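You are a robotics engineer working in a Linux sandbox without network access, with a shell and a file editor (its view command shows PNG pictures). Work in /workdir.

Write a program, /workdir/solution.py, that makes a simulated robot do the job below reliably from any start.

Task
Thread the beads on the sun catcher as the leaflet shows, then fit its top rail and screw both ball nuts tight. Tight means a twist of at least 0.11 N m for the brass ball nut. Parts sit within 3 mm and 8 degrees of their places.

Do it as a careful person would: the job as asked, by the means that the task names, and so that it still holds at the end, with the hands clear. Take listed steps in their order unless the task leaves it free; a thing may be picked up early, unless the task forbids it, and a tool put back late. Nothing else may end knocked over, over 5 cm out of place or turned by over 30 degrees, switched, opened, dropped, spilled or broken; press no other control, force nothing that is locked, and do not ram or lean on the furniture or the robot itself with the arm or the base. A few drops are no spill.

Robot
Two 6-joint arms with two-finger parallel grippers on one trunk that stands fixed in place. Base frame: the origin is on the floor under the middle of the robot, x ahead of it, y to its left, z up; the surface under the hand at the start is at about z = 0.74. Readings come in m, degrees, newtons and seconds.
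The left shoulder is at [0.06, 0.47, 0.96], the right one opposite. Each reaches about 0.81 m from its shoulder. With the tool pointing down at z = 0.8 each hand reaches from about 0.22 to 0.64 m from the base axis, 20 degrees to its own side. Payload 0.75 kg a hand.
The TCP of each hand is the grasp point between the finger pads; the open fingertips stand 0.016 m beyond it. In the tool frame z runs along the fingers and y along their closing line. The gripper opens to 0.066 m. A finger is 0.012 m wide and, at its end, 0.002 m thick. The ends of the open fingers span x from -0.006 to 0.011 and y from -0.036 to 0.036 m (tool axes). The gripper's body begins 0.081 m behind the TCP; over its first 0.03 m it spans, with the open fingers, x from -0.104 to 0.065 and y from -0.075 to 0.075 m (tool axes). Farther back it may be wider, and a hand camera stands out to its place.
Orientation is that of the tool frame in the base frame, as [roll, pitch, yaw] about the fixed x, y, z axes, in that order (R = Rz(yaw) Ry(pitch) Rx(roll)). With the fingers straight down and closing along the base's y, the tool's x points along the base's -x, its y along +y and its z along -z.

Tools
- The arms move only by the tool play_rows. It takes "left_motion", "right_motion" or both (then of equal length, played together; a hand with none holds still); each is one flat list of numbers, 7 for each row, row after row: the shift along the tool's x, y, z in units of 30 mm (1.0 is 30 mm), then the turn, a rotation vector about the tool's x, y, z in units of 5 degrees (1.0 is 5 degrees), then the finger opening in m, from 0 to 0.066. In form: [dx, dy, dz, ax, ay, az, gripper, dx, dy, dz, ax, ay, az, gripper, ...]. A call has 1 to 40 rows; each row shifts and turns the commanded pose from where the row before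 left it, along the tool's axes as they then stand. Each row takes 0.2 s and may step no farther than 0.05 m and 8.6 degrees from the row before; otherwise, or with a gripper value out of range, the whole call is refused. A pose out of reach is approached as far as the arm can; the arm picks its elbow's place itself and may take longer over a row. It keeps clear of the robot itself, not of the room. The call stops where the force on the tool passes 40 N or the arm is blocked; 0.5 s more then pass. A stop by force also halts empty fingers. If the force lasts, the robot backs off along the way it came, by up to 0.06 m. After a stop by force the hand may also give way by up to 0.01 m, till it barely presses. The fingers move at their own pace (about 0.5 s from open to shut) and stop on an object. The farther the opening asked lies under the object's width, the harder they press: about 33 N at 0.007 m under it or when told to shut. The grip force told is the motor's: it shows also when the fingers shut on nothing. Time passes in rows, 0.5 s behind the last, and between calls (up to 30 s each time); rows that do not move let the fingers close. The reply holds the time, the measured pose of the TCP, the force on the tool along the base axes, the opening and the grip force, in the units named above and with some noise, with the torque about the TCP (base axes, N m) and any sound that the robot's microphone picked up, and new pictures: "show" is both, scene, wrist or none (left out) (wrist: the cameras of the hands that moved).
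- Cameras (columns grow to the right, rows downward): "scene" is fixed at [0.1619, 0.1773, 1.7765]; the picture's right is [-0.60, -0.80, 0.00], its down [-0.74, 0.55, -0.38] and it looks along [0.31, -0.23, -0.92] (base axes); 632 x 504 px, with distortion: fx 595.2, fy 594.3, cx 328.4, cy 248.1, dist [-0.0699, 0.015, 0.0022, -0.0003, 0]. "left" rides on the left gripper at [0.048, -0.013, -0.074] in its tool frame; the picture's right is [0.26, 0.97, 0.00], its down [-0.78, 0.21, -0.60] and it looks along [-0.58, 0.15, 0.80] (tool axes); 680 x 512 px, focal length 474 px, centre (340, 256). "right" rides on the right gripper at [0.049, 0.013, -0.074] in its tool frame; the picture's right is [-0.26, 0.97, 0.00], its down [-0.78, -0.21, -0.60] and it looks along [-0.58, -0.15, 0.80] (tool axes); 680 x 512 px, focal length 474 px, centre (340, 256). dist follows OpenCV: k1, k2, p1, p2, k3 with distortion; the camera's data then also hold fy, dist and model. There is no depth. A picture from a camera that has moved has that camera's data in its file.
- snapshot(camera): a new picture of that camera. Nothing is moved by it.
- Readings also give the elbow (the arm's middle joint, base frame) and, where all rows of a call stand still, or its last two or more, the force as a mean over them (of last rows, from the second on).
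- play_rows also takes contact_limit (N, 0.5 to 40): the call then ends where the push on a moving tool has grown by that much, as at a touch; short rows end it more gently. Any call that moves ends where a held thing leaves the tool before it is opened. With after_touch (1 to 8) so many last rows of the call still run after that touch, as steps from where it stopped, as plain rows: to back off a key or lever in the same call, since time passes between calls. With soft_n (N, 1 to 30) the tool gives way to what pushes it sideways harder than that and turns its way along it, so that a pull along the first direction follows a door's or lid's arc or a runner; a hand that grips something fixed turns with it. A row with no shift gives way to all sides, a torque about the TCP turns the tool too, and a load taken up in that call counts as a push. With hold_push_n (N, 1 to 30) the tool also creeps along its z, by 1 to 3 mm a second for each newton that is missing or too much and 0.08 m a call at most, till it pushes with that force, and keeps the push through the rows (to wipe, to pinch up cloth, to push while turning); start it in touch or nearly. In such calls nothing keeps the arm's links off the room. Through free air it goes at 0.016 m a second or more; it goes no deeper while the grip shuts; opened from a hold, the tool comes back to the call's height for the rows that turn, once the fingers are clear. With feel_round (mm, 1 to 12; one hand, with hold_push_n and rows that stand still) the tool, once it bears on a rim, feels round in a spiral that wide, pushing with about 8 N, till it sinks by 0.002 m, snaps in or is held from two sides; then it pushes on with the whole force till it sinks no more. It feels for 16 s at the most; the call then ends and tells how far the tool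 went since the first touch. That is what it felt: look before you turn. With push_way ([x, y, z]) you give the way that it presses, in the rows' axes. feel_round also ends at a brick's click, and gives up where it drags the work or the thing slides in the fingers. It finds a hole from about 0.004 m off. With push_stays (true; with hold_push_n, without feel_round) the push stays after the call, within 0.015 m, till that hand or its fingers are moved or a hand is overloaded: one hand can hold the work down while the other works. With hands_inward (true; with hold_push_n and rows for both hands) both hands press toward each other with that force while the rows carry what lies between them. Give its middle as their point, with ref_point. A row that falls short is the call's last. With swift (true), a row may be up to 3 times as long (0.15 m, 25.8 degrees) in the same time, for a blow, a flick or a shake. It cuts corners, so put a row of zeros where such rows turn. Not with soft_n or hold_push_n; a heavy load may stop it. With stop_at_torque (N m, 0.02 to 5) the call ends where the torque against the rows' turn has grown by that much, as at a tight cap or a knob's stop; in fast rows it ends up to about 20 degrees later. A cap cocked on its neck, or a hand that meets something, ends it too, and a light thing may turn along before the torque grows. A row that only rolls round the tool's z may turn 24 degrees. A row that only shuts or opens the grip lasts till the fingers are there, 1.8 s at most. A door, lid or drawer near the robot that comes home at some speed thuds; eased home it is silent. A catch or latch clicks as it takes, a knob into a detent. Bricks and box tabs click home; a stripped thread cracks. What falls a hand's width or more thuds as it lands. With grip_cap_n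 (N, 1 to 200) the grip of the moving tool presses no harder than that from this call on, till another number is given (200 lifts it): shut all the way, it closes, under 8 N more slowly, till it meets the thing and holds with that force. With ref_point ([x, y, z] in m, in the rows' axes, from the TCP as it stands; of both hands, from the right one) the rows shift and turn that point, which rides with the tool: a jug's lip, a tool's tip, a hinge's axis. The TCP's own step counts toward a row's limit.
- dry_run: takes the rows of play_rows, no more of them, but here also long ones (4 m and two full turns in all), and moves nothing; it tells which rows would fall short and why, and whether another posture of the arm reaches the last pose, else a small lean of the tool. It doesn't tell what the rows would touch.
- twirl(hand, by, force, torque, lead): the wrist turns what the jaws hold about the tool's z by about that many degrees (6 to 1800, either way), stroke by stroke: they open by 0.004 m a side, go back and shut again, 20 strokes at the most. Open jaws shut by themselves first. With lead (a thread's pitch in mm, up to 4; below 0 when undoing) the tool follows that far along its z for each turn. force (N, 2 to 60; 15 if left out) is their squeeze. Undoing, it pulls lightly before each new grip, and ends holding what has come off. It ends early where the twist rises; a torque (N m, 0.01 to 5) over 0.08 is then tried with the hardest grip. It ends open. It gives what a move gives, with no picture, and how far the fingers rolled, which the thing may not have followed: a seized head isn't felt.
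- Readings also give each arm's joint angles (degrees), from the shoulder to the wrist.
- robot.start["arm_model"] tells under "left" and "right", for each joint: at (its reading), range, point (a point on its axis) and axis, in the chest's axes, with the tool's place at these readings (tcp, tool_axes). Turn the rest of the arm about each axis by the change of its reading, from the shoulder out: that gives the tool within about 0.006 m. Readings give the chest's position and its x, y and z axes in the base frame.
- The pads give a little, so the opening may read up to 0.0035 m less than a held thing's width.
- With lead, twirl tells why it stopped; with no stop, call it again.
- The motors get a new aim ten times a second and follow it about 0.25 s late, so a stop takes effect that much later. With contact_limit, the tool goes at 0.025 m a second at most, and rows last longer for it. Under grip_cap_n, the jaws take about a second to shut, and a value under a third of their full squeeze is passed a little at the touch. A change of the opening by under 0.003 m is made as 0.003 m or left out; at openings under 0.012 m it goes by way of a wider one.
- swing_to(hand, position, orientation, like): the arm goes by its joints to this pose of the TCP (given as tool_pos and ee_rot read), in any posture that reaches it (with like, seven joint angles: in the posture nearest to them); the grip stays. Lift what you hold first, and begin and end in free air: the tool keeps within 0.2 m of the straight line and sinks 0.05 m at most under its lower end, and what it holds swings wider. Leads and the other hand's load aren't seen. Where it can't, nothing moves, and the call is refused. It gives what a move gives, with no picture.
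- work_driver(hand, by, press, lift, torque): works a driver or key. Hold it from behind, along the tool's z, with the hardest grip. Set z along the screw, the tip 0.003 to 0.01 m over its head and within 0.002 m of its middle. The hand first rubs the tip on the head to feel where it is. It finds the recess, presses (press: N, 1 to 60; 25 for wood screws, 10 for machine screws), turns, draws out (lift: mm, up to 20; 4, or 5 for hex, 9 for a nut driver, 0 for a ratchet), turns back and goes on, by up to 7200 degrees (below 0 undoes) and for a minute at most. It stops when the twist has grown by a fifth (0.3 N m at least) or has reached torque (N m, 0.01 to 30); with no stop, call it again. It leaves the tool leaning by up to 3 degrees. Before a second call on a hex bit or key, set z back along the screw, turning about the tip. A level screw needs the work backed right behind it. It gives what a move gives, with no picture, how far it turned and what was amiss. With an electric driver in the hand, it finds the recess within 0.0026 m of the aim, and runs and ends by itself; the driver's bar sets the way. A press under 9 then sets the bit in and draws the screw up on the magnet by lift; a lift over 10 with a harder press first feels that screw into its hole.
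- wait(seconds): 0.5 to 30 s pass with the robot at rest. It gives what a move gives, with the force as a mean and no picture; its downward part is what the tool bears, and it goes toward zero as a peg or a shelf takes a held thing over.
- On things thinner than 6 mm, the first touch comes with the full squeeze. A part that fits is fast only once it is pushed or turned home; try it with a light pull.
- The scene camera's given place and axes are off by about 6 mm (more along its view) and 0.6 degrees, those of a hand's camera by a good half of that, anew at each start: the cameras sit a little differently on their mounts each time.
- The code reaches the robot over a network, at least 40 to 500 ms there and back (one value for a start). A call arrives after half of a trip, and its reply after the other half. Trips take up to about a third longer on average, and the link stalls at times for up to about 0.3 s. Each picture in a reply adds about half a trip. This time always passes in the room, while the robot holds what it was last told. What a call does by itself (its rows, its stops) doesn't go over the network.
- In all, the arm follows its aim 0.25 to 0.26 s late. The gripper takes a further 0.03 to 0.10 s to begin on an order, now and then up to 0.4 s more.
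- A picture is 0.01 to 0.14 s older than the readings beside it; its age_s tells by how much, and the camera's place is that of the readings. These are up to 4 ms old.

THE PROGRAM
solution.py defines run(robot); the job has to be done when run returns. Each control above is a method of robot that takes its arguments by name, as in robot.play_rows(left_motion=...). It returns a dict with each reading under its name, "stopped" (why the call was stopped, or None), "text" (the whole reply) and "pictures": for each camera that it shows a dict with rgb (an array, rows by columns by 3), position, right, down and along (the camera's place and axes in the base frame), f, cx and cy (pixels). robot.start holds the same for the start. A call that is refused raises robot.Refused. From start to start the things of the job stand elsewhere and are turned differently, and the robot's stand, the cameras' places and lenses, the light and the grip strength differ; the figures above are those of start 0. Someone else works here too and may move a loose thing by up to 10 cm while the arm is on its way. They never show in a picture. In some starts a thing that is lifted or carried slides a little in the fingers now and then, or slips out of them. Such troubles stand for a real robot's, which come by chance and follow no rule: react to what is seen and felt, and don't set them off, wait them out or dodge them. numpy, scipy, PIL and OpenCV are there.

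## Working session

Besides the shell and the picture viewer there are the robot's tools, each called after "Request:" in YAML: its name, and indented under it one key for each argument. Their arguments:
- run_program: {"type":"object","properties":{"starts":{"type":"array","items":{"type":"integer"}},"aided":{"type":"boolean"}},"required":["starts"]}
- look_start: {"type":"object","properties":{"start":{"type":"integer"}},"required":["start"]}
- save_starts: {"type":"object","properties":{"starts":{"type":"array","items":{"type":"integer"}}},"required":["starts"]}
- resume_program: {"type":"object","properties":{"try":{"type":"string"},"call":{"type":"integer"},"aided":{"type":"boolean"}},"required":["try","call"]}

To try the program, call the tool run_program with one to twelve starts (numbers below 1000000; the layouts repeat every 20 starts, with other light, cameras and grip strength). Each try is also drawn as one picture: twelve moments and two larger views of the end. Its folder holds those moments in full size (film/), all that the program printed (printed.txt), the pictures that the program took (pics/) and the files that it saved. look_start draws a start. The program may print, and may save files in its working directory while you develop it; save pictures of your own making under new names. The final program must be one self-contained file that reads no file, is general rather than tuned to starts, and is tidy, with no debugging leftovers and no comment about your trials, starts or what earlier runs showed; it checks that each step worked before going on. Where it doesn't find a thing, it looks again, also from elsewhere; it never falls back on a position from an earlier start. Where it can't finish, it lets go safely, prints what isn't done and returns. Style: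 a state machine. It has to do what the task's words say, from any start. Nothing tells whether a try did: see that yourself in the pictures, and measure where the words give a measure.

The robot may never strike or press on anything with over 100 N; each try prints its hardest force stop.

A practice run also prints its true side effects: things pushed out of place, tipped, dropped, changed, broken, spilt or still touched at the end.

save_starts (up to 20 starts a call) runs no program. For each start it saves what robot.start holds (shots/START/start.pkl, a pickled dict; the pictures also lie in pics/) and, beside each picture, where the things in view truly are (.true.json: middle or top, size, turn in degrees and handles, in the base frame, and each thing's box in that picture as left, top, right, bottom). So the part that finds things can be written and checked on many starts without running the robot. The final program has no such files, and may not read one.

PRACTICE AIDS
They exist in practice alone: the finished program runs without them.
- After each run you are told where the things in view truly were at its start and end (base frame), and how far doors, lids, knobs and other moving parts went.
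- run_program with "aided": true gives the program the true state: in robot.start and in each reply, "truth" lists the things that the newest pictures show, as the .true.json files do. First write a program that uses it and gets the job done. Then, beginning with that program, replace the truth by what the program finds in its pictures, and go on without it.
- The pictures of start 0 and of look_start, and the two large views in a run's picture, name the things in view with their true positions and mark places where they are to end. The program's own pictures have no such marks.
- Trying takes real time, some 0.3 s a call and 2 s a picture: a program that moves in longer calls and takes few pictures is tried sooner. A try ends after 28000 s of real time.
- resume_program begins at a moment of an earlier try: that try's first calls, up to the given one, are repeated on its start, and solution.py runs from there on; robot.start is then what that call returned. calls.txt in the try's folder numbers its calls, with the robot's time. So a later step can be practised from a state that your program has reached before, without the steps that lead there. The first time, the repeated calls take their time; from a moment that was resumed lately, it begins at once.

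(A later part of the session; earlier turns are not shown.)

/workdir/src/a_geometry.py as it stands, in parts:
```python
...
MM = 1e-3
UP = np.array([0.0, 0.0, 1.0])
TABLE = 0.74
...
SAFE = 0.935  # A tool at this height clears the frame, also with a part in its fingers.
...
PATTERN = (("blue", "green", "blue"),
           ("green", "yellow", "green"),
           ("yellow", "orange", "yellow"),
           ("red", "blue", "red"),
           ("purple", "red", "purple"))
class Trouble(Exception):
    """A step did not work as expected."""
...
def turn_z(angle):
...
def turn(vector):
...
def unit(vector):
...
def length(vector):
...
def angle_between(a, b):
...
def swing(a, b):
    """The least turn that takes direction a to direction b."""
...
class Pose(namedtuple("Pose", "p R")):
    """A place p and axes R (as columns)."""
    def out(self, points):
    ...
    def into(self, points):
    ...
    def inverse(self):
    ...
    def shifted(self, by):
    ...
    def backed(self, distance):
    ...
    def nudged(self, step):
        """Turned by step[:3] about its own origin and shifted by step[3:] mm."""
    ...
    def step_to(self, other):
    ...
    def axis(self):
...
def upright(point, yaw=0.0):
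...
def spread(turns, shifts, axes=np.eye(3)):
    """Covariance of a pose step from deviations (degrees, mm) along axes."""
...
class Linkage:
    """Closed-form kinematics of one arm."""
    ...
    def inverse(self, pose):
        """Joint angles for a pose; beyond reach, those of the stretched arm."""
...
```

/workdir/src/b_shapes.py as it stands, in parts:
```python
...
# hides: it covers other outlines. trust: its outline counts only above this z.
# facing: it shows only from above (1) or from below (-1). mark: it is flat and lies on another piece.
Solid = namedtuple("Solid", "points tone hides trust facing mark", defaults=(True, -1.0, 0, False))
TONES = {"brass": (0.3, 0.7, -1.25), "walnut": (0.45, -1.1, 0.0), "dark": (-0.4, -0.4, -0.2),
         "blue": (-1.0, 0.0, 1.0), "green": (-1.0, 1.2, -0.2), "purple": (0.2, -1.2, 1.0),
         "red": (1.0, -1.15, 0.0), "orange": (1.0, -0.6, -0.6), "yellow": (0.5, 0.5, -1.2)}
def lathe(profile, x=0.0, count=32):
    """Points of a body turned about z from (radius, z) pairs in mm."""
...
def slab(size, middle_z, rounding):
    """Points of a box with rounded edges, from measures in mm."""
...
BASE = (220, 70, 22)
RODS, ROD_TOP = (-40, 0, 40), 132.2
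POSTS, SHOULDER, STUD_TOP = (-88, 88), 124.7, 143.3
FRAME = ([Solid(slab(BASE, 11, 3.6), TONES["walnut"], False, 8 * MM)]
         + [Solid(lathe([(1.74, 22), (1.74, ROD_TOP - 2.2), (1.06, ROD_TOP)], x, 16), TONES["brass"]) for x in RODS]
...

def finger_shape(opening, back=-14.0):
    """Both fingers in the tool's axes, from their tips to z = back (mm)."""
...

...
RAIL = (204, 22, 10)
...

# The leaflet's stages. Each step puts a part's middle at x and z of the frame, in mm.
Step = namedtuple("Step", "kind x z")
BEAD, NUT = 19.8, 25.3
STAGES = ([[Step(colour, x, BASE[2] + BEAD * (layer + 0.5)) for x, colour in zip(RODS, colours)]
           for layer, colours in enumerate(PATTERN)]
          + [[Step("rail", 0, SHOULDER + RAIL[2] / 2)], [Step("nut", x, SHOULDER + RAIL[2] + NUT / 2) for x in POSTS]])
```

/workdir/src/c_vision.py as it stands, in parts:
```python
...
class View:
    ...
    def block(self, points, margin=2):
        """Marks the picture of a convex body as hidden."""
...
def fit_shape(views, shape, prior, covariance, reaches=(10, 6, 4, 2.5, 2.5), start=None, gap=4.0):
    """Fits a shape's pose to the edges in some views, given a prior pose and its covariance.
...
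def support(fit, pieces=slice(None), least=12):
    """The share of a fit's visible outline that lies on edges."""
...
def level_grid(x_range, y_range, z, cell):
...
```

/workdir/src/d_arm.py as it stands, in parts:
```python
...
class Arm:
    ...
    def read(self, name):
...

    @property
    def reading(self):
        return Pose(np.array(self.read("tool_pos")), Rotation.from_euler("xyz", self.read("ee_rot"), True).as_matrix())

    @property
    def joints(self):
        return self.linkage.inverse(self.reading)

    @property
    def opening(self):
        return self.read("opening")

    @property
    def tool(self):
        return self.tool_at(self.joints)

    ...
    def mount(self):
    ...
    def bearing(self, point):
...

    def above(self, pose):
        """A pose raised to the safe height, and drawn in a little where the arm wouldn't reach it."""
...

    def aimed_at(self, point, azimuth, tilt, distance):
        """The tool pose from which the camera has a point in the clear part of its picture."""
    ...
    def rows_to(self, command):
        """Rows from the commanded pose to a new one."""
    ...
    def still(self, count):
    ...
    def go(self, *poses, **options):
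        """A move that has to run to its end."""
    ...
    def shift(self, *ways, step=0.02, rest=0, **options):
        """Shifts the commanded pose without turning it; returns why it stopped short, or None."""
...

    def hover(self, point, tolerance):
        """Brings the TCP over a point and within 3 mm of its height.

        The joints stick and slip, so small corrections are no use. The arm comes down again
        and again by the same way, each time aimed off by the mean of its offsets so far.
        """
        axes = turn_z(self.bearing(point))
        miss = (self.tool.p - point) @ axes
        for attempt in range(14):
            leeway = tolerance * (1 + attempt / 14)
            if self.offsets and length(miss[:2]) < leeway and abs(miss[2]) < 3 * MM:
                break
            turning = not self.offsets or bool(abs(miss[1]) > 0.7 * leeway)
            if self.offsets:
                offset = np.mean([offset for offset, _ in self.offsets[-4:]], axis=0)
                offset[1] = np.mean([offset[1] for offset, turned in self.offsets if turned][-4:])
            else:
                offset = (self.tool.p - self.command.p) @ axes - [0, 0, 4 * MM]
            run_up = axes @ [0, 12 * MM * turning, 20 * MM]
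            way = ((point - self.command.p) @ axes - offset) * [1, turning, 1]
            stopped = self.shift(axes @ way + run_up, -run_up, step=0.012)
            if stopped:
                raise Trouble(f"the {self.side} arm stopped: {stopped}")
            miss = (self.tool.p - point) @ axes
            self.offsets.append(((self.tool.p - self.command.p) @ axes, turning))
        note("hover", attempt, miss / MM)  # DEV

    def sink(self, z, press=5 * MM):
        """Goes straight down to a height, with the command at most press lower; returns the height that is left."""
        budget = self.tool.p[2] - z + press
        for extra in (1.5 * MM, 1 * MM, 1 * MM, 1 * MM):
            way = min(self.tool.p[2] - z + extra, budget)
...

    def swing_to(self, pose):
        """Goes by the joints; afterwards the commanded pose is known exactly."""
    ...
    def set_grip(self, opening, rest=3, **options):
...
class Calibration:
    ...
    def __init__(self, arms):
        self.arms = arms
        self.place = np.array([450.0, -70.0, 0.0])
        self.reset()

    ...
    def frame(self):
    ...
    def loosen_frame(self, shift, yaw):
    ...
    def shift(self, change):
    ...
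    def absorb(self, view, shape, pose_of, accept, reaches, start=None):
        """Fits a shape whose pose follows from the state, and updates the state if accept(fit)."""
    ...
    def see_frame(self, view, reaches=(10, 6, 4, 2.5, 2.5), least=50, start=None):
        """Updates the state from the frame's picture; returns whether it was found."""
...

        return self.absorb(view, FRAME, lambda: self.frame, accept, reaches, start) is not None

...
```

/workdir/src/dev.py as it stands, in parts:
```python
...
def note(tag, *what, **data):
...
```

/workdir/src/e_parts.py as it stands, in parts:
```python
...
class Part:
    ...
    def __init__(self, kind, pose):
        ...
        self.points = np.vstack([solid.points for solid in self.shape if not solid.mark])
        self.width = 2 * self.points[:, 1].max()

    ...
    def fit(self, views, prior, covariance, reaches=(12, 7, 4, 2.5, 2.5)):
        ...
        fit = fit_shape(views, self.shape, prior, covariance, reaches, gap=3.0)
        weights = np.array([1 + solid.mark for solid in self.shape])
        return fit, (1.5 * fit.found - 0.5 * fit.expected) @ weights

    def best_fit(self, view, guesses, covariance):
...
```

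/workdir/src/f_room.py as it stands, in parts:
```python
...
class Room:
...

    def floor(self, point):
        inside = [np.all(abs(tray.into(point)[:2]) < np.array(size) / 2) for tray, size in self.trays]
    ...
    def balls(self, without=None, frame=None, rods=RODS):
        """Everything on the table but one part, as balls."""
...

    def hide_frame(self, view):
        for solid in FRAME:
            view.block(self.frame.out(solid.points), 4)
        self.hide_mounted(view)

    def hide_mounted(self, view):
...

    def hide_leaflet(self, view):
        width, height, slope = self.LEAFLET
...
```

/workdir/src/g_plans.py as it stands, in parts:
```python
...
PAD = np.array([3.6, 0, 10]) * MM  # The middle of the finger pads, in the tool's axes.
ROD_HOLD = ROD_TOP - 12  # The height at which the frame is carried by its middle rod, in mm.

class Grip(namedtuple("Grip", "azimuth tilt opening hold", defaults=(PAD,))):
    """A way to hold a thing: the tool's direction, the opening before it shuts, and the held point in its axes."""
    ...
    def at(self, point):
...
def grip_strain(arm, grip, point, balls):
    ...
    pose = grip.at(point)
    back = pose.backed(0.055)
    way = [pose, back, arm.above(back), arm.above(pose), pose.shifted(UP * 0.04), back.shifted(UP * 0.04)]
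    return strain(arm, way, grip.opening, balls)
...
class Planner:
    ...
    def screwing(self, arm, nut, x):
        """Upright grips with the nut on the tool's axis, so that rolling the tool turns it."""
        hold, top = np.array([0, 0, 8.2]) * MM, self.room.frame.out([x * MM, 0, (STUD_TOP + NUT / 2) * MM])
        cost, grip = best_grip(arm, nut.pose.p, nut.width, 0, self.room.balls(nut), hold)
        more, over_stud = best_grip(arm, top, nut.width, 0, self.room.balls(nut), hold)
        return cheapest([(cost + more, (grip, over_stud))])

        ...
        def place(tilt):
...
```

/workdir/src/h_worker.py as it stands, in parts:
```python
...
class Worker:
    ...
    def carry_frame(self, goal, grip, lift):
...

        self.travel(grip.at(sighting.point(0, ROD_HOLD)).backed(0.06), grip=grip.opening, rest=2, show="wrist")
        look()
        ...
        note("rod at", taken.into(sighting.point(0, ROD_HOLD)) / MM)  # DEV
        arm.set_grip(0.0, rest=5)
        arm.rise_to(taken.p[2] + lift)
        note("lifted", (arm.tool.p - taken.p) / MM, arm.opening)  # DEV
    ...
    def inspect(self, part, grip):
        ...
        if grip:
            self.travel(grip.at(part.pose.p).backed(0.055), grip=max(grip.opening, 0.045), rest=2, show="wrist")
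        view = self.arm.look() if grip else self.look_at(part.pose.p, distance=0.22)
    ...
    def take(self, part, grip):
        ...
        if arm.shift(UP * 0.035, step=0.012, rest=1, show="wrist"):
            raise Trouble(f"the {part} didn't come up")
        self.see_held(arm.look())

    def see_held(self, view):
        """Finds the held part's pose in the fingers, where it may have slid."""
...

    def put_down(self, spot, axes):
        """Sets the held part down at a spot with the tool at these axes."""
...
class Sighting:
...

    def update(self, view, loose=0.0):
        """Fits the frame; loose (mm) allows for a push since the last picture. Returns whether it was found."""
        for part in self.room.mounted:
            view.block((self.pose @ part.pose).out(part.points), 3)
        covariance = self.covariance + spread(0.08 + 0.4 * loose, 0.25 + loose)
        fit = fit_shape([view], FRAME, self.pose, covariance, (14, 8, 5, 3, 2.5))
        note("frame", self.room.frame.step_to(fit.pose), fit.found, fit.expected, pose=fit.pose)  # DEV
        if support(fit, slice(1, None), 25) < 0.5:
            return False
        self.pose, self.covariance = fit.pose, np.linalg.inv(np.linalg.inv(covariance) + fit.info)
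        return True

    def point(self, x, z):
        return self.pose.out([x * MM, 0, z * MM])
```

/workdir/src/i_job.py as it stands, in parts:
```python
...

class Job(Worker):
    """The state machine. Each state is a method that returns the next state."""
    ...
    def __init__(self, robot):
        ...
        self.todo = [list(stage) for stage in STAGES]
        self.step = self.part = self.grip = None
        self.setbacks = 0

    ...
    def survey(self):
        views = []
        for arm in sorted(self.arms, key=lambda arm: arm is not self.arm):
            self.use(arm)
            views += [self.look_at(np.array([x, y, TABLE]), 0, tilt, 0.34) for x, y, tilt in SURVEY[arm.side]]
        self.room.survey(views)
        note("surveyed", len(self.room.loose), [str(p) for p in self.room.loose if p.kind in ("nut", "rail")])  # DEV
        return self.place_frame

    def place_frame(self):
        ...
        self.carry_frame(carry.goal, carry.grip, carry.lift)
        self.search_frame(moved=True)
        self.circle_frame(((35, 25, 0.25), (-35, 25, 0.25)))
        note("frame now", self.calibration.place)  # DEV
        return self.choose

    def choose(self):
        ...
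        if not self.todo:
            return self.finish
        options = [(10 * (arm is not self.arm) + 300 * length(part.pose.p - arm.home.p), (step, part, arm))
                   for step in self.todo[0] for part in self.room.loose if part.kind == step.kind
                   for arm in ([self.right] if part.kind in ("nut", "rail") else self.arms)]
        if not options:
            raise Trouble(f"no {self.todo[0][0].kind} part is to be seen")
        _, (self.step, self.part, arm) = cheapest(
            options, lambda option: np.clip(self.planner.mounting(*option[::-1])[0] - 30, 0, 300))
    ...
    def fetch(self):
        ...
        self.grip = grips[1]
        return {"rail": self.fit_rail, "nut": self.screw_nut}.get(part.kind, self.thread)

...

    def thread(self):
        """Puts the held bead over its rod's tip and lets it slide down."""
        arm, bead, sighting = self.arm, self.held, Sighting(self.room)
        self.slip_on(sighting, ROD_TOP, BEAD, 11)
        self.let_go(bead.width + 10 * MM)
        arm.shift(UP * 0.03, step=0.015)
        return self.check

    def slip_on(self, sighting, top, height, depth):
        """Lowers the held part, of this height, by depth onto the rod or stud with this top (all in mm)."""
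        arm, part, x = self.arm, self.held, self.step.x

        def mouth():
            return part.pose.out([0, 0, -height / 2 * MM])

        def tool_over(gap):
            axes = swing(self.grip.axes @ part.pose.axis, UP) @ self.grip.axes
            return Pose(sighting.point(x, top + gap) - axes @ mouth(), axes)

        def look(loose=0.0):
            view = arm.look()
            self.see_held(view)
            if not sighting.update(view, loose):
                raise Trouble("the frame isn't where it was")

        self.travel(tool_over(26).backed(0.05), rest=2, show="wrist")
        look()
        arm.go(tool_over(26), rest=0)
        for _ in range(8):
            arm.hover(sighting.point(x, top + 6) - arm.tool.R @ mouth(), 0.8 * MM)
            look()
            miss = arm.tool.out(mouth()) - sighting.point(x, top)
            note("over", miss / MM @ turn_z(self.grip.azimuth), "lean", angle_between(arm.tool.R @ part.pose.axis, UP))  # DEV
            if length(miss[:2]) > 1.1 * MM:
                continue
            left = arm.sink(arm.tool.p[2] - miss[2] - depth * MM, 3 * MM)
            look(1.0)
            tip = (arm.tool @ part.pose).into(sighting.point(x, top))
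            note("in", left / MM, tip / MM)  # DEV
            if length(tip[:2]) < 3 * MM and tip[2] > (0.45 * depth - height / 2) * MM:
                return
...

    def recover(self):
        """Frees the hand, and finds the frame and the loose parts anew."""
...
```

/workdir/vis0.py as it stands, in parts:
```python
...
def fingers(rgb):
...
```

View /workdir/tmp/m.png

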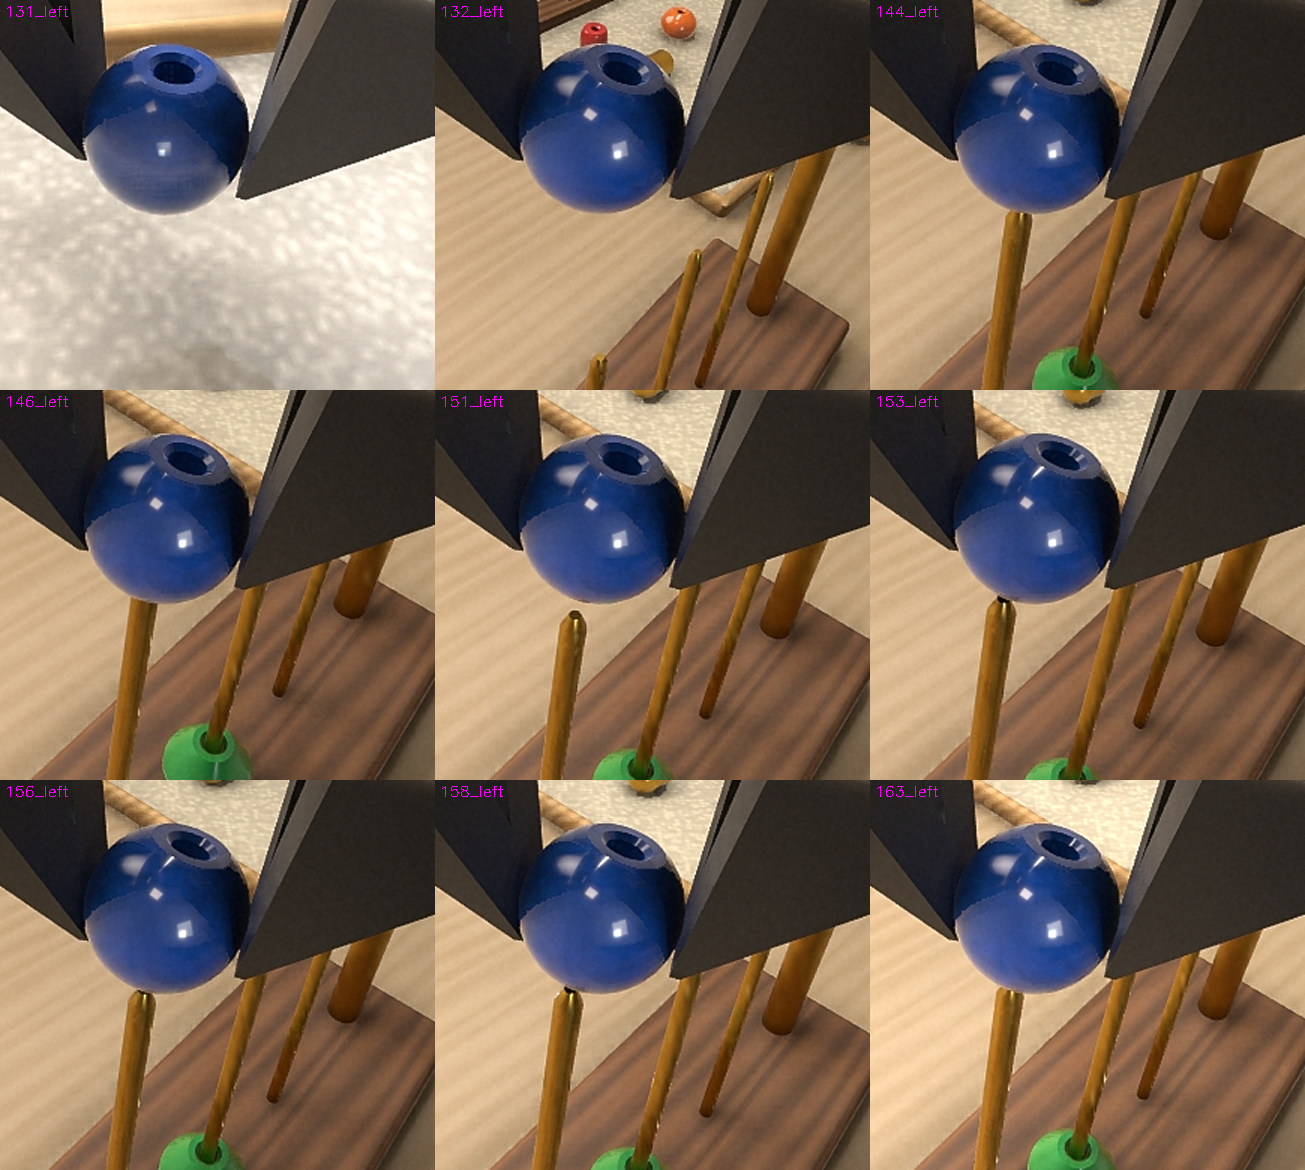

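```bash
cd /workdir; python - <<'E'
def edit(f,*pairs):
    s=open(f).read()
    for a,b in pairs:
        if isinstance(a,tuple):
            i=s.index(a[0]); j=s.index(a[1],i) if a[1] else len(s); s=s[:i]+b+s[j:]
        else:
            assert a in s,(f,a); s=s.replace(a,b)
    open(f,'w').write(s)
open('ed.py','w').write('''def edit(f,*pairs):
    f='/workdir/src/'+f if '/' not in f else f
    s=open(f).read()
    for a,b in pairs:
        if isinstance(a,tuple):
            i=s.index(a[0]); j=s.index(a[1],i) if a[1] else len(s); s=s[:i]+b+s[j:]
        else:
            assert a in s,(f,a); s=s.replace(a,b)
    open(f,'w').write(s)
''')
edit('src/b_shapes.py',
(("# The leaflet's stages",None),'''# The leaflet's stages. Each step puts a part's middle at x and z of the frame, in mm.
# A nut is first started on its stud; "twist" then runs it down and tightens it.
Step = namedtuple("Step", "kind x z")
BEAD, NUT = 19.8, 25.3
RAIL_TOP = SHOULDER + RAIL[2]
STAGES = ([[Step(colour, x, BASE[2] + BEAD * (layer + 0.5)) for x, colour in zip(RODS, colours)]
           for layer, colours in enumerate(PATTERN)]
          + [[Step("rail", 0, RAIL_TOP - RAIL[2] / 2)],
             [Step("nut", x, STUD_TOP - 2 + NUT / 2) for x in POSTS],
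             [Step("twist", x, RAIL_TOP + NUT / 2) for x in POSTS]])
'''),
("""# facing: it shows only from above (1) or from below (-1). mark: it is flat and lies on another piece.""",
"""# facing: it shows only from above (1) or from below (-1). mark: it lies on another piece, which doesn't hide it."""),
(("FRAME = ([Solid(slab(BASE","def finger_shape"),'''

def stud_shape(x, foot):
    return Solid(lathe([(2.8, foot), (2.8, STUD_TOP - 1.45), (1.73, STUD_TOP)], x), TONES["brass"])


FRAME = ([Solid(slab(BASE, 11, 3.6), TONES["walnut"], False, 8 * MM)]
         + [Solid(lathe([(1.74, 22), (1.74, ROD_TOP - 2.2), (1.06, ROD_TOP)], x, 16), TONES["brass"]) for x in RODS]
         + [Solid(lathe([(5.16, 22), (5.16, SHOULDER)], x), TONES["brass"]) for x in POSTS]
         + [stud_shape(x, SHOULDER) for x in POSTS])


'''))
edit('src/d_arm.py',
(("    def above(self","    def aimed_at"),'''    def reachable(self, pose):
        """A pose, drawn in a little where the arm wouldn't reach it."""
        wrist = pose.backed(Linkage.HAND).p - self.linkage.shoulder - self.errors[6:9] * MM
        excess = length(wrist[:2]) - np.sqrt(self.REACH ** 2 - wrist[2] ** 2)
        return pose.shifted(-unit(wrist * [1, 1, 0]) * np.clip(excess, 0, 0.05))

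    def above(self, pose):
        return self.reachable(pose.shifted(UP * max(SAFE - pose.p[2], 0)))

    def behind(self, pose):
        """The pose from which to look at what the fingers would hold at a pose."""
        return self.reachable(pose.backed(0.055))

'''),
(("    def hover(self","    def sink("),'''    def hover(self, point, tolerance):
        """Brings the TCP over a point, and no more than 3 mm under or 1.3 mm over its height.

        The joints stick and slip, so small corrections are no use. The arm comes down again
        and again by the same way, each time aimed off by the mean of its offsets so far.
        """
        axes = turn_z(self.bearing(point))
        for attempt in range(18):
            leeway = tolerance * (1 + attempt / 18)
            miss = (self.tool.p - point) @ axes
            if self.offsets and length(miss[:2]) < leeway and miss[2] > -3 * MM:
                if miss[2] < 1.3 * MM:
                    break
                turning, ways = False, [-UP * miss[2]]
            else:
                turning = not self.offsets or bool(abs(miss[1]) > 0.7 * leeway)
                if self.offsets:
                    offset = np.mean([offset for offset, _ in self.offsets[-4:]], axis=0)
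                    offset[1] = np.mean([offset[1] for offset, turned in self.offsets if turned][-4:])
                else:
                    offset = (self.tool.p - self.command.p) @ axes - [0, 0, 4 * MM]
                run_up = axes @ [0, 12 * MM * turning, 20 * MM]
                way = ((point + UP * 0.7 * MM - self.command.p) @ axes - offset) * [1, turning, 1]
                ways = [axes @ way + run_up, -run_up]
            stopped = self.shift(*ways, step=0.012)
            if stopped:
                raise Trouble(f"the {self.side} arm stopped: {stopped}")
            self.offsets.append(((self.tool.p - self.command.p) @ axes, turning))
        note("hover", attempt, miss / MM)  # DEV

'''),
("    def swing_to(self, pose):",'''    @property
    def rolled(self):
        """The last joint's angle, counted as a nut is tightened."""
        return self.linkage.sense * self.joints[5]

    def roll(self, angle, rest=1, **options):
        """Rolls the tool about its own axis; returns why it stopped short, or None."""
        count, command, before = int(abs(angle) / 22) + 1, self.command, self.rolled
        self.command = Pose(command.p, command.R @ turn_z(angle))
        stopped = self.play([[0.0] * 5 + [angle / count / 5, self.grip]] * count + self.still(rest), **options)
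        if stopped:
            self.play(self.rows_to(Pose(command.p, command.R @ turn_z(self.rolled - before))))
        return stopped

    def swing_to(self, pose):'''),
("""        self.place = np.array([450.0, -70.0, 0.0])
""","""        self.place, self.shape = np.array([450.0, -70.0, 0.0]), FRAME
"""),
("self.absorb(view, FRAME, lambda","self.absorb(view, self.shape, lambda"))
edit('src/e_parts.py',
("""    @property
    def stands(self):""",'''    @property
    def cover(self):
        """The part where it is, as a coarse solid that only hides other outlines."""
        points = self.points if self.kind == "rail" else self.points[::5]
        return Solid(self.pose.out(points * 1.04), (0, 0, 0), trust=np.inf)

    @property
    def stands(self):'''))
edit('src/f_room.py',
("""    def floor(self, point):""",'''    def mount(self, part, step):
        """Notes a part as sitting on the frame, in whose axes its pose is then told."""
        part.pose = upright([step.x * MM, 0, step.z * MM])
        self.mounted = [other for other in self.mounted if other is not part] + [part]
        self.calibration.shape = self.frame_shape(self.mounted)

    @staticmethod
    def frame_shape(parts):
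        studs = FRAME[-2:]
        if any(part.kind == "rail" for part in parts):
            studs = [stud_shape(x, RAIL_TOP)._replace(mark=True) for x in POSTS
                     if not any(part.kind == "nut" and part.pose.p[0] * x > 0 for part in parts)]
        return FRAME[:-2] + studs + [part.cover for part in parts]

    def floor(self, point):'''),
(("    def hide_frame(","    def hide_leaflet"),'''    def hide_frame(self, view):
        for solid in self.calibration.shape:
            view.block(self.frame.out(solid.points), 4)

'''))
edit('src/g_plans.py',
("back = pose.backed(0.055)","back = arm.behind(pose)"),
("pose.shifted(UP * 0.04), back.shifted(UP * 0.04)]","arm.reachable(pose.shifted(UP * 0.04)),\n           arm.reachable(back.shifted(UP * 0.04))]"),
("""        more, over_stud = best_grip(arm, top, nut.width, 0, self.room.balls(nut), hold)
""","""        wound_back = arm.bearing(top) + np.array([140, 110, 80])
        more, over_stud = best_grip(arm, top, nut.width, 0, self.room.balls(nut), hold, wound_back)
"""),
("""np.array([0, 0, 8.2]) * MM, self.room""","""NUT_HOLD, self.room"""),
("ROD_HOLD = ","NUT_HOLD = np.array([0.6, 0, 8.5]) * MM  # A nut is held close to the tool's axis.\nROD_HOLD = "))
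edit('src/h_worker.py',
("self.travel(grip.at(sighting.point(0, ROD_HOLD)).backed(0.06), grip","self.travel(arm.behind(grip.at(sighting.point(0, ROD_HOLD))), grip"),
("self.travel(grip.at(part.pose.p).backed(0.055), grip","self.travel(self.arm.behind(grip.at(part.pose.p)), grip"),
("""        arm.set_grip(0.0, rest=5)
        self.room.loose.remove(part)""","""        arm.set_grip(0.0, rest=5, grip_cap_n=200)
        self.room.loose.remove(part)"""),
("""            raise Trouble(f"the {part} didn't come up")
        self.see_held(arm.look())""","""            raise Trouble(f"the {part} didn't come up")
        self.see_held(arm.look(), 2.0)"""),
(("    def see_held(","    def put_down"),'''    def see_held(self, view, play=1.0):
        """Finds the held part's pose in the fingers. It counts as having slid only if that fits clearly better."""
        part, before = self.held, view.tool @ self.held.pose
        if view.opening < part.width - 7 * MM:
            raise Trouble(f"the {part} isn't in the fingers")
        turns = np.array([0.4, 1.0, 0.4] if part.kind == "rail" else [1.5, 2.0, 1.5]) * play
        fit, merit = part.fit([view], before, spread(turns, np.array([0.3, 0.15, 0.4]) * play, view.tool.R), (6, 4, 2.5, 2.5))
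        guesses = [np.zeros(6)]
        if min(support(fit) + 0.1, support(fit, part.holes, 1) if fit.expected[part.holes].sum() > 8 else 1) < 0.75:
            guesses += [np.r_[roll, pitch, 0, 0, 0, 0] for roll in (0, -8, 8) for pitch in (0, -8, 8, -18, 18)][1:]
            guesses += [np.r_[0, pitch, 0, x, 0, z] for pitch in (0, -12, 12) for x in (-3, 0, 3) for z in (-3, 0, 3) if x or z]
        slid, more = part.best_fit(view, [view.tool @ part.pose.nudged(guess) for guess in guesses],
                                   spread(2.5 * turns, (1.5, 0.25, 1.5), view.tool.R))
        note("held", str(part), round(view.opening / MM, 1), part.pose.step_to(view.tool.inverse() @ fit.pose), view.tool.into(fit.pose.p) / MM, fit.found, fit.expected, len(guesses), round(more - merit), *(["SLID", part.pose.step_to(view.tool.inverse() @ slid.pose), slid.found] if more > merit + 0.15 * fit.expected.sum() else []), pose=fit.pose, slid=slid.pose, kind=part.kind)  # DEV
        if more > merit + 0.15 * fit.expected.sum():
            fit = slid
        if support(fit, least=40) < 0.3:
            raise Trouble(f"the {part} isn't to be seen in the fingers")
        part.pose = view.tool.inverse() @ fit.pose
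        view.block(fit.pose.out(part.points), 3)

'''),
(("    def update(self, view","    def point("),'''    def update(self, view, loose=0.0):
        """Fits the frame; loose (mm) allows for a push since the last picture. Returns whether it was found."""
        for play, reaches in ((loose, (14, 8, 5, 3, 2.5)), (loose + 4, (30, 20, 14, 8, 5, 3, 2.5))):
            covariance = self.covariance + spread((0.08 + 0.2 * loose, 0.08 + 0.2 * loose, 0.08 + 0.4 * play),
                                                  (0.25 + play, 0.25 + play, 0.25 + 0.3 * loose))
            fit = fit_shape([view], self.room.calibration.shape, self.pose, covariance, reaches)
            note("frame", self.room.frame.step_to(fit.pose), fit.found[:8], fit.expected[:8], pose=fit.pose)  # DEV
            if support(fit, slice(1, None), 20) > 0.5:
                self.pose, self.covariance = fit.pose, np.linalg.inv(np.linalg.inv(covariance) + fit.info)
                return True
        return False

'''))
edit('src/e_parts.py',
("""        self.width = 2""","""        self.holes = np.array([solid.mark for solid in self.shape])
        self.width = 2"""),
("""        weights = np.array([1 + solid.mark for solid in self.shape])
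        return fit, (1.5 * fit.found - 0.5 * fit.expected) @ weights""","""        return fit, (1.5 * fit.found - 0.5 * fit.expected) @ (1 + self.holes)"""))
edit('src/i_job.py',
("""        self.search_frame(moved=True)
        self.circle_frame(((35, 25, 0.25), (-35, 25, 0.25)))
        note("frame now", self.calibration.place)  # DEV
""","""        for arm in sorted(self.arms, key=lambda arm: arm is not self.arm):
            self.use(arm)
            self.search_frame(moved=arm is carry.arm)
            self.circle_frame(((35, 25, 0.25), (-35, 25, 0.25)))
            note("frame now", self.calibration.place)  # DEV
"""),
("""            return self.finish
        options""","""            return self.finish
        if self.todo[0][0].kind == "twist":
            self.step = self.todo[0][-1]
            self.part = next(part for part in self.room.mounted if part.kind == "nut" and part.pose.p[0] * self.step.x > 0)
            self.use(self.right)
            return self.run_down
        options"""),
('"nut": self.screw_nut}','"nut": self.start_nut}'),
(("    def thread(self)","    def recover"),'''    def thread(self):
        """Puts the held bead over its rod's tip and lets it slide down."""
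        self.slip_on(Sighting(self.room), ROD_TOP, BEAD, 10)
        self.let_go(self.held.width + 10 * MM)
        self.arm.shift(UP * 0.03, step=0.015)
        return self.check

    def sight(self, sighting, loose=0.0):
        """Finds both the held part and the frame in one picture."""
        view = self.arm.look()
        self.see_held(view, 1 + loose)
        if not sighting.update(view, loose):
            raise Trouble("the frame isn't where it was")

    def slip_on(self, sighting, top, height, depth):
        """Lowers the held part, of this height, by depth onto the rod or stud with this top (all in mm)."""
        arm, part, x = self.arm, self.held, self.step.x

        def mouth():
            return part.pose.out([0, 0, -height / 2 * MM])

        def miss():
            return arm.tool.out(mouth()) - sighting.point(x, top)

        def tool_over(gap):
            axes = swing(self.grip.axes @ part.pose.axis, UP) @ self.grip.axes
            if angle_between(axes[:, 2], self.grip.axes[:, 2]) > (4 if part.kind == "nut" else 16):
                raise Trouble(f"the {part} has turned in the fingers")
            return Pose(sighting.point(x, top + gap) - axes @ mouth(), axes)

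        pushed, lean = False, np.inf
        for _ in range(10):
            if pushed or lean > 3:
                view = arm.behind(tool_over(20))
                (self.travel if lean == np.inf else arm.go)(view, rest=3, show="wrist")
                self.sight(sighting, 1.5 * pushed)
                arm.go(tool_over(22), rest=0)
            arm.hover(sighting.point(x, top + 3) - arm.tool.R @ mouth(), 0.65 * MM)
            self.sight(sighting)
            pushed, lean = False, angle_between(arm.tool.R @ part.pose.axis, UP)
            note("over", miss() / MM @ turn_z(self.grip.azimuth), "lean", lean)  # DEV
            if length(miss()[:2]) > 0.9 * MM or lean > 3:
                if lean > 3:
                    arm.shift(UP * 0.02)
                continue
            arm.shift(-UP * (miss()[2] + 5 * MM), step=0.003)
            note("touch", miss() / MM @ turn_z(self.grip.azimuth), arm.read("contact_force"))  # DEV
            if miss()[2] < -1.3 * MM and depth > 5:
                arm.sink(arm.tool.p[2] - miss()[2] - depth * MM, 6 * MM)
            self.sight(sighting, 0.7)
            tip = (arm.tool @ part.pose).into(sighting.point(x, top)) / MM + [0, 0, height / 2]
            note("in", tip, arm.read("contact_force"))  # DEV
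            if length(tip[:2]) < 2.5 and tip[2] > 0.45 * depth:
                return
            arm.shift(UP * 0.03, step=0.012)
            pushed = True
        raise Trouble(f"the {part} doesn't go on")

    def fit_rail(self):
        """Lowers the held rail over both studs, down to the posts' shoulders."""
        arm, rail, sighting = self.arm, self.held, Sighting(self.room)
        way_round = turn_z(180 * ((self.grip.axes @ rail.pose.R[:, 0]) @ sighting.pose.R[:, 0] < 0))

        def tool_over(gap):
            return sighting.pose @ Pose(UP * (STUD_TOP + gap + RAIL[2] / 2) * MM, way_round) @ rail.pose.inverse()

        def ends():
            return sighting.pose.into((arm.tool @ rail.pose).out([[x * MM, 0, -RAIL[2] / 2 * MM] for x in POSTS])) / MM

        for attempt in range(4):
            for x in POSTS:
                aside = sighting.pose.R[:, 0] * 0.8 * x * MM - tool_over(0).R[:, 1] * 0.03
                self.travel(arm.reachable(tool_over(48).shifted(aside)), rest=3, show="wrist")
                self.sight(sighting, 1.5 * (attempt > 0 and x < 0))
            arm.go(tool_over(48), tool_over(24), rest=0)
            for _ in range(10):
                arm.hover(tool_over(4).p, 0.6 * MM)
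                self.see_held(arm.look())
                misses = length(abs(ends()[:, :2]) - [POSTS[1], 0])
                note("over", ends().ravel(), misses)  # DEV
                if misses.max() < 1.0 and np.ptp(ends()[:, 2]) < 4:
                    break
                arm.shift(UP * 0.015)
                arm.twist(arm.tool.step_to(tool_over(0))[:3])
                arm.offsets = []
            arm.shift(-UP * (ends()[:, 2].max() - STUD_TOP + 6) * MM, step=0.003)
            note("touch", ends().ravel(), arm.read("contact_force"))  # DEV
            if ends()[:, 2].mean() < STUD_TOP - 2:
                arm.sink(tool_over(SHOULDER - STUD_TOP).p[2], 5 * MM)
            self.see_held(arm.look(), 2.0)
            note("down", ends().ravel(), arm.read("contact_force"))  # DEV
            if ends()[:, 2].max() < SHOULDER + 6:
                self.let_go(rail.width + 12 * MM)
                arm.shift(UP * 0.04, step=0.012)
                return self.check
            arm.shift(UP * 0.04, step=0.008)
        raise Trouble("the rail doesn't go on")

    def start_nut(self):
        """Sets the held nut on its stud and gives it a first turn."""
        arm, nut, sighting = self.arm, self.held, Sighting(self.room)
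        self.slip_on(sighting, STUD_TOP, NUT, 2.4)
        arm.roll(STROKE - arm.rolled)
        self.sight(sighting, 1.5)
        tip = (arm.tool @ nut.pose).into(sighting.point(self.step.x, STUD_TOP)) / MM + [0, 0, NUT / 2]
        note("started", tip, arm.read("contact_force"))  # DEV
        if length(tip[:2]) > 2.5 or tip[2] < 1:
            raise Trouble("the nut doesn't take the thread")
        arm.shift(UP * 4 * MM)
        self.let_go(nut.width + 12 * MM)
        arm.shift(UP * 0.04, step=0.012)
        return self.check

    def follow_nut(self, view):
        """Finds the nut on its stud, which the frame may have been dragged along with."""
        nut, covariance = self.part, spread(0.7, (1.5, 1.5, 0.5))
        fit, _ = nut.fit([view], self.nut_pose, covariance)
        if support(fit, least=40) < 0.6:
            shifts = level_grid((-6, 7), (-6, 7), 0.0, 3).reshape(-1, 3) * MM
            fit, _ = nut.best_fit(view, [self.nut_pose.shifted(shift) for shift in shifts], covariance)
        if support(fit, least=40) < 0.4:
            raise Trouble("the nut isn't to be seen on its stud")
        self.nut_pose = upright(fit.pose.p)
        note("nut", (fit.pose.p - self.room.frame.out([self.step.x * MM, 0, self.step.z * MM])) / MM, "in tool", view.tool.into(fit.pose.p) / MM, fit.found, fit.expected, pose=fit.pose, kind="nut")  # DEV

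    def wind_back(self, to, leeway):
        """Rolls the open hand back around the nut until it comes to rest centred on it.

        Rolling shakes the joints loose, so the hand settles where the command has it; that is what gets corrected.
        """
        arm = self.arm
        arm.set_grip(self.part.width + 13 * MM)
        for _ in range(8):
            if arm.rolled < to + 60:
                arm.roll(to + 100 - arm.rolled)
            arm.roll(to - arm.rolled, show="wrist")
            self.follow_nut(arm.look())
            miss = arm.tool.into(self.nut_pose.p) - NUT_HOLD
            if length(miss) > 0.7 * MM:
                arm.shift(arm.tool.R @ miss * 0.7)
            if np.all(abs(miss) < leeway * np.array([1, 1.3, 1.5])):
                return
        raise Trouble("the hand doesn't get centred on the nut")

    def run_down(self):
        """Turns the started nut with a light grip, stroke by stroke, until it meets the rail."""
        arm, nut = self.arm, self.part
        self.nut_pose = self.room.frame @ nut.pose
        seat = TABLE + self.step.z * MM
        grip = Grip(arm.bearing(self.nut_pose.p) + STROKE - 100, 0, nut.width + 13 * MM, NUT_HOLD)
        self.travel(arm.reachable(grip.at(self.nut_pose.p + UP * 0.045)), grip=grip.opening, rest=2, show="wrist")
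        self.follow_nut(arm.look())
        arm.go(grip.at(self.nut_pose.p + UP * 0.04), rest=0)
        arm.hover(grip.at(self.nut_pose.p + UP * 0.022).p, 1.2 * MM)
        arm.sink(grip.at(self.nut_pose.p + UP * 3 * MM).p[2], 0)
        self.drags = []
        for _ in range(22):
            self.wind_back(-STROKE, 1.8 * MM)
            arm.set_grip(0.0, rest=5, grip_cap_n=15)
            stopped = arm.roll(STROKE - arm.rolled, stop_at_torque=0.08)
            note("stroke", stopped and stopped[:60], arm.rolled, arm.read("moment"), arm.opening)  # DEV
            if not stopped:
                self.drags.append(arm.read("moment")[2])
            self.nut_pose = self.nut_pose.shifted(-UP * 0.8 * MM * (arm.rolled + STROKE) / 360)
            nut.pose = upright([self.step.x * MM, 0, self.nut_pose.p[2] - TABLE])
            if stopped and self.nut_pose.p[2] < seat + 2.5 * MM:
                return self.tighten
        raise Trouble("the nut doesn't run down")

    def tighten(self):
        """Turns the nut with the hardest grip until the twist, less the wrist's own drag, is well over the least."""
        arm, drag = self.arm, max(np.mean(self.drags or [0.06]), 0.03)
        for _ in range(8):
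            self.wind_back(-40, 1.3 * MM)
            arm.set_grip(0.0, rest=6, grip_cap_n=200)
            twists = []
            while len(twists) < 12:
                arm.roll(4, rest=2)
                twists.append(arm.read("moment")[2] - drag)
                if len(twists) > 2 and np.mean(twists[-3:]) > 1.5 * TIGHT:
                    note("tight", drag, np.array(twists))  # DEV
                    arm.roll(-1)
                    arm.set_grip(self.part.width + 13 * MM, rest=4)
                    arm.shift(UP * 0.04, step=0.012)
                    return self.check
            note("not tight", drag, np.array(twists))  # DEV
        raise Trouble("the nut doesn't get tight")

    def check(self):
        """Looks, if need be from several sides, whether the part sits in its place."""
        part, step, room = self.part, self.step, self.room
        pose = upright([step.x * MM, 0, step.z * MM])
        others = [other for other in room.mounted if other is not part]
        self.calibration.loosen_frame(*((5, 3) if step.kind == "twist" else (1.5, 0.7)))
        for twist in (0, 45, -45):
            view = self.look_at(room.frame.out([step.x * MM / 2, 0, (step.z + 70) * MM / 2]), twist, 10, 0.24)
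            if not self.calibration.see_frame(view, (16, 10, 6, 4, 2.5, 2.5), 30):
                note("check: no frame")  # DEV
                self.search_frame(moved=True)
                continue
            fit, _ = part.fit([view], room.frame @ pose, spread(1.5, (0.7, 0.7, 1.5)), (6, 4, 2.5, 2.5))
            note("check", self.calibration.place, (room.frame @ pose).step_to(fit.pose), fit.found, fit.expected, "absent:", part.fit([view], room.frame @ pose.shifted(UP * 0.02), spread(1.5, (0.7, 0.7, 1.5)), (6, 4, 2.5, 2.5))[0].found, pose=fit.pose, kind=part.kind)  # DEV
            if support(fit, least=25) > 0.45 and abs(fit.pose.p[2] - TABLE - step.z * MM) < 3 * MM:
                room.mount(part, step)
                self.todo[0].remove(step)
                self.setbacks = 0
                return self.choose
        raise Trouble(f"the {part} isn't in its place")

'''),
("""class Job(Worker):""",'''TIGHT = 0.11  # The least twist of a tight nut, in N m.
STROKE = 145  # The wrist rolls this far to either side.


class Job(Worker):'''),
("""        self.step = self.part = self.grip = None
""","""        self.step = self.part = self.grip = self.nut_pose = None
        self.drags = []
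"""),
("""        others = [other for other in room.mounted if other is not part]
""",""))
E
python build.py dev layers=1
```

```text
2005 lines
```

Request:
run_program:
  starts: [0,5]
  aided: true

```text
start 0: the program ran to its end; ended at 1462 s after 667 calls; force stops 0; side effects: sc nut1 is still touched; picture: runs/020_start0/film.png
truly, at the start (base frame, m): sun catcher frame middle [0.582, -0.07, 0.812], turned -94.0 degrees; big blue round bead middle [0.572, 0.186, 0.755], turned 157.0 degrees; big green bicone bead middle [0.449, 0.019, 0.75], turned -25.0 degrees; big yellow round bead middle [0.455, -0.215, 0.75], turned 106.0 degrees; big red barrel bead middle [0.544, -0.284, 0.755], turned 140.0 degrees; big purple bicone bead middle [0.421, 0.113, 0.75], turned -84.0 degrees; big green bicone bead middle [0.416, -0.409, 0.755], turned -36.0 degrees; big yellow round bead middle [0.416, 0.268, 0.75], turned -57.0 degrees; big orange round bead middle [0.522, -0.349, 0.755], turned -44.0 degrees; big blue round bead middle [0.52, 0.137, 0.755], turned 141.0 degrees; big red barrel bead middle [0.544, -0.206, 0.75], turned -89.0 degrees; big blue round bead middle [0.47, 0.156, 0.755], turned 36.0 degrees; big green bicone bead middle [0.456, 0.328, 0.75], turned 50.0 degrees; big yellow round bead middle [0.54, 0.073, 0.75], turned 1.0 degrees; big red barrel bead middle [0.488, 0.28, 0.755], turned -90.0 degrees; big purple bicone bead middle [0.473, -0.442, 0.755], turned -26.0 degrees
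truly, at the end (base frame, m): sun catcher frame middle [0.34, -0.089, 0.812], turned -86.0 degrees; big blue round bead middle [0.338, -0.05, 0.772], turned 126.0 degrees; big green bicone bead middle [0.449, 0.019, 0.75], turned -25.0 degrees; big yellow round bead middle [0.455, -0.215, 0.75], turned 106.0 degrees; big red barrel bead middle [0.544, -0.284, 0.755], turned 140.0 degrees; big purple bicone bead middle [0.421, 0.113, 0.75], turned -84.0 degrees; big green bicone bead middle [0.34, -0.089, 0.772], turned 37.0 degrees; big yellow round bead middle [0.416, 0.268, 0.75], turned -57.0 degrees; big orange round bead middle [0.52, -0.342, 0.755], turned -46.0 degrees; big blue round bead middle [0.343, -0.129, 0.772], turned 111.0 degrees; big red barrel bead middle [0.544, -0.206, 0.75], turned -89.0 degrees; big blue round bead middle [0.47, 0.156, 0.755], turned 36.0 degrees; big green bicone bead middle [0.358, 0.197, 0.75], turned 30.0 degrees; big yellow round bead middle [0.54, 0.073, 0.75], turned 1.0 degrees; big red barrel bead middle [0.488, 0.28, 0.755], turned -90.0 degrees; big purple bicone bead middle [0.473, -0.442, 0.755], turned -26.0 degrees
Setback: the green bead doesn't go on.
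Setback: the frame isn't where it was.
Setback: the frame isn't where it was.
Setback: the frame isn't where it was.
Setback: the frame isn't where it was.
Setback: the frame isn't where it was.
Setback: the frame isn't where it was.
Setback: the frame isn't where it was.
Setback: the frame isn't where it was.
Setback: the frame isn't where it was.
Not done: nut at -88 mm, nut at 88 mm, twist at -88 mm, twist at 88 mm
cpu 38 calls 668

start 5: the program ran to its end; ended at 1086 s after 523 calls; force stops 0; side effects: none; picture: runs/020_start5/film.png
truly, at the start (base frame, m): sun catcher frame middle [0.379, -0.097, 0.812], turned -162.0 degrees; big blue round bead middle [0.45, 0.198, 0.755], turned 84.0 degrees; big green bicone bead middle [0.358, 0.146, 0.755], turned -58.0 degrees; big yellow round bead middle [0.324, -0.21, 0.75], turned -81.0 degrees; big red barrel bead middle [0.457, -0.33, 0.755], turned -19.0 degrees; big purple bicone bead middle [0.418, 0.131, 0.755], turned -90.0 degrees; big green bicone bead middle [0.359, -0.43, 0.755], turned 180.0 degrees; big yellow round bead middle [0.464, 0.286, 0.755], turned 12.0 degrees; big orange round bead middle [0.408, -0.31, 0.755], turned -17.0 degrees; big blue round bead middle [0.396, 0.194, 0.755], turned 115.0 degrees; big red barrel bead middle [0.333, -0.273, 0.755], turned -148.0 degrees; big blue round bead middle [0.374, 0.044, 0.75], turned 39.0 degrees; big green bicone bead middle [0.482, 0.33, 0.75], turned 10.0 degrees; big yellow round bead middle [0.455, 0.15, 0.755], turned -6.0 degrees; big red barrel bead middle [0.404, 0.289, 0.755], turned -127.0 degrees; big purple bicone bead middle [0.28, -0.259, 0.75], turned 66.0 degrees
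truly, at the end (base frame, m): sun catcher frame middle [0.346, -0.058, 0.812], turned 150.0 degrees; big blue round bead middle [0.311, -0.038, 0.772], turned 47.0 degrees; big green bicone bead middle [0.358, 0.146, 0.755], turned -58.0 degrees; big yellow round bead middle [0.324, -0.21, 0.75], turned -81.0 degrees; big red barrel bead middle [0.457, -0.33, 0.755], turned -19.0 degrees; big purple bicone bead middle [0.418, 0.131, 0.755], turned -90.0 degrees; big green bicone bead middle [0.346, -0.058, 0.772], turned -135.0 degrees; big yellow round bead middle [0.464, 0.286, 0.755], turned 12.0 degrees; big orange round bead middle [0.408, -0.31, 0.755], turned -17.0 degrees; big blue round bead middle [0.381, -0.079, 0.772], turned 97.0 degrees; big red barrel bead middle [0.332, -0.273, 0.755], turned -147.0 degrees; big blue round bead middle [0.374, 0.044, 0.75], turned 39.0 degrees; big green bicone bead middle [0.482, 0.33, 0.75], turned 10.0 degrees; big yellow round bead middle [0.455, 0.15, 0.755], turned -6.0 degrees; big red barrel bead middle [0.404, 0.289, 0.755], turned -127.0 degrees; big purple bicone bead middle [0.28, -0.259, 0.75], turned 66.0 degrees
Setback: the blue bead has turned in the fingers.
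Setback: the nut isn't where it was.
Setback: the frame isn't where it was.
Setback: the right arm stopped: stopped in row 12 (right hand): the held thing left the tool; the commanded pose is now the measured one.
Setback: the frame isn't where it was.
Setback: the frame isn't where it was.
Setback: the frame isn't where it was.
Setback: the frame isn't where it was.
Not done: nut at -88 mm, nut at 88 mm, twist at -88 mm, twist at 88 mm
cpu 32 calls 524
```

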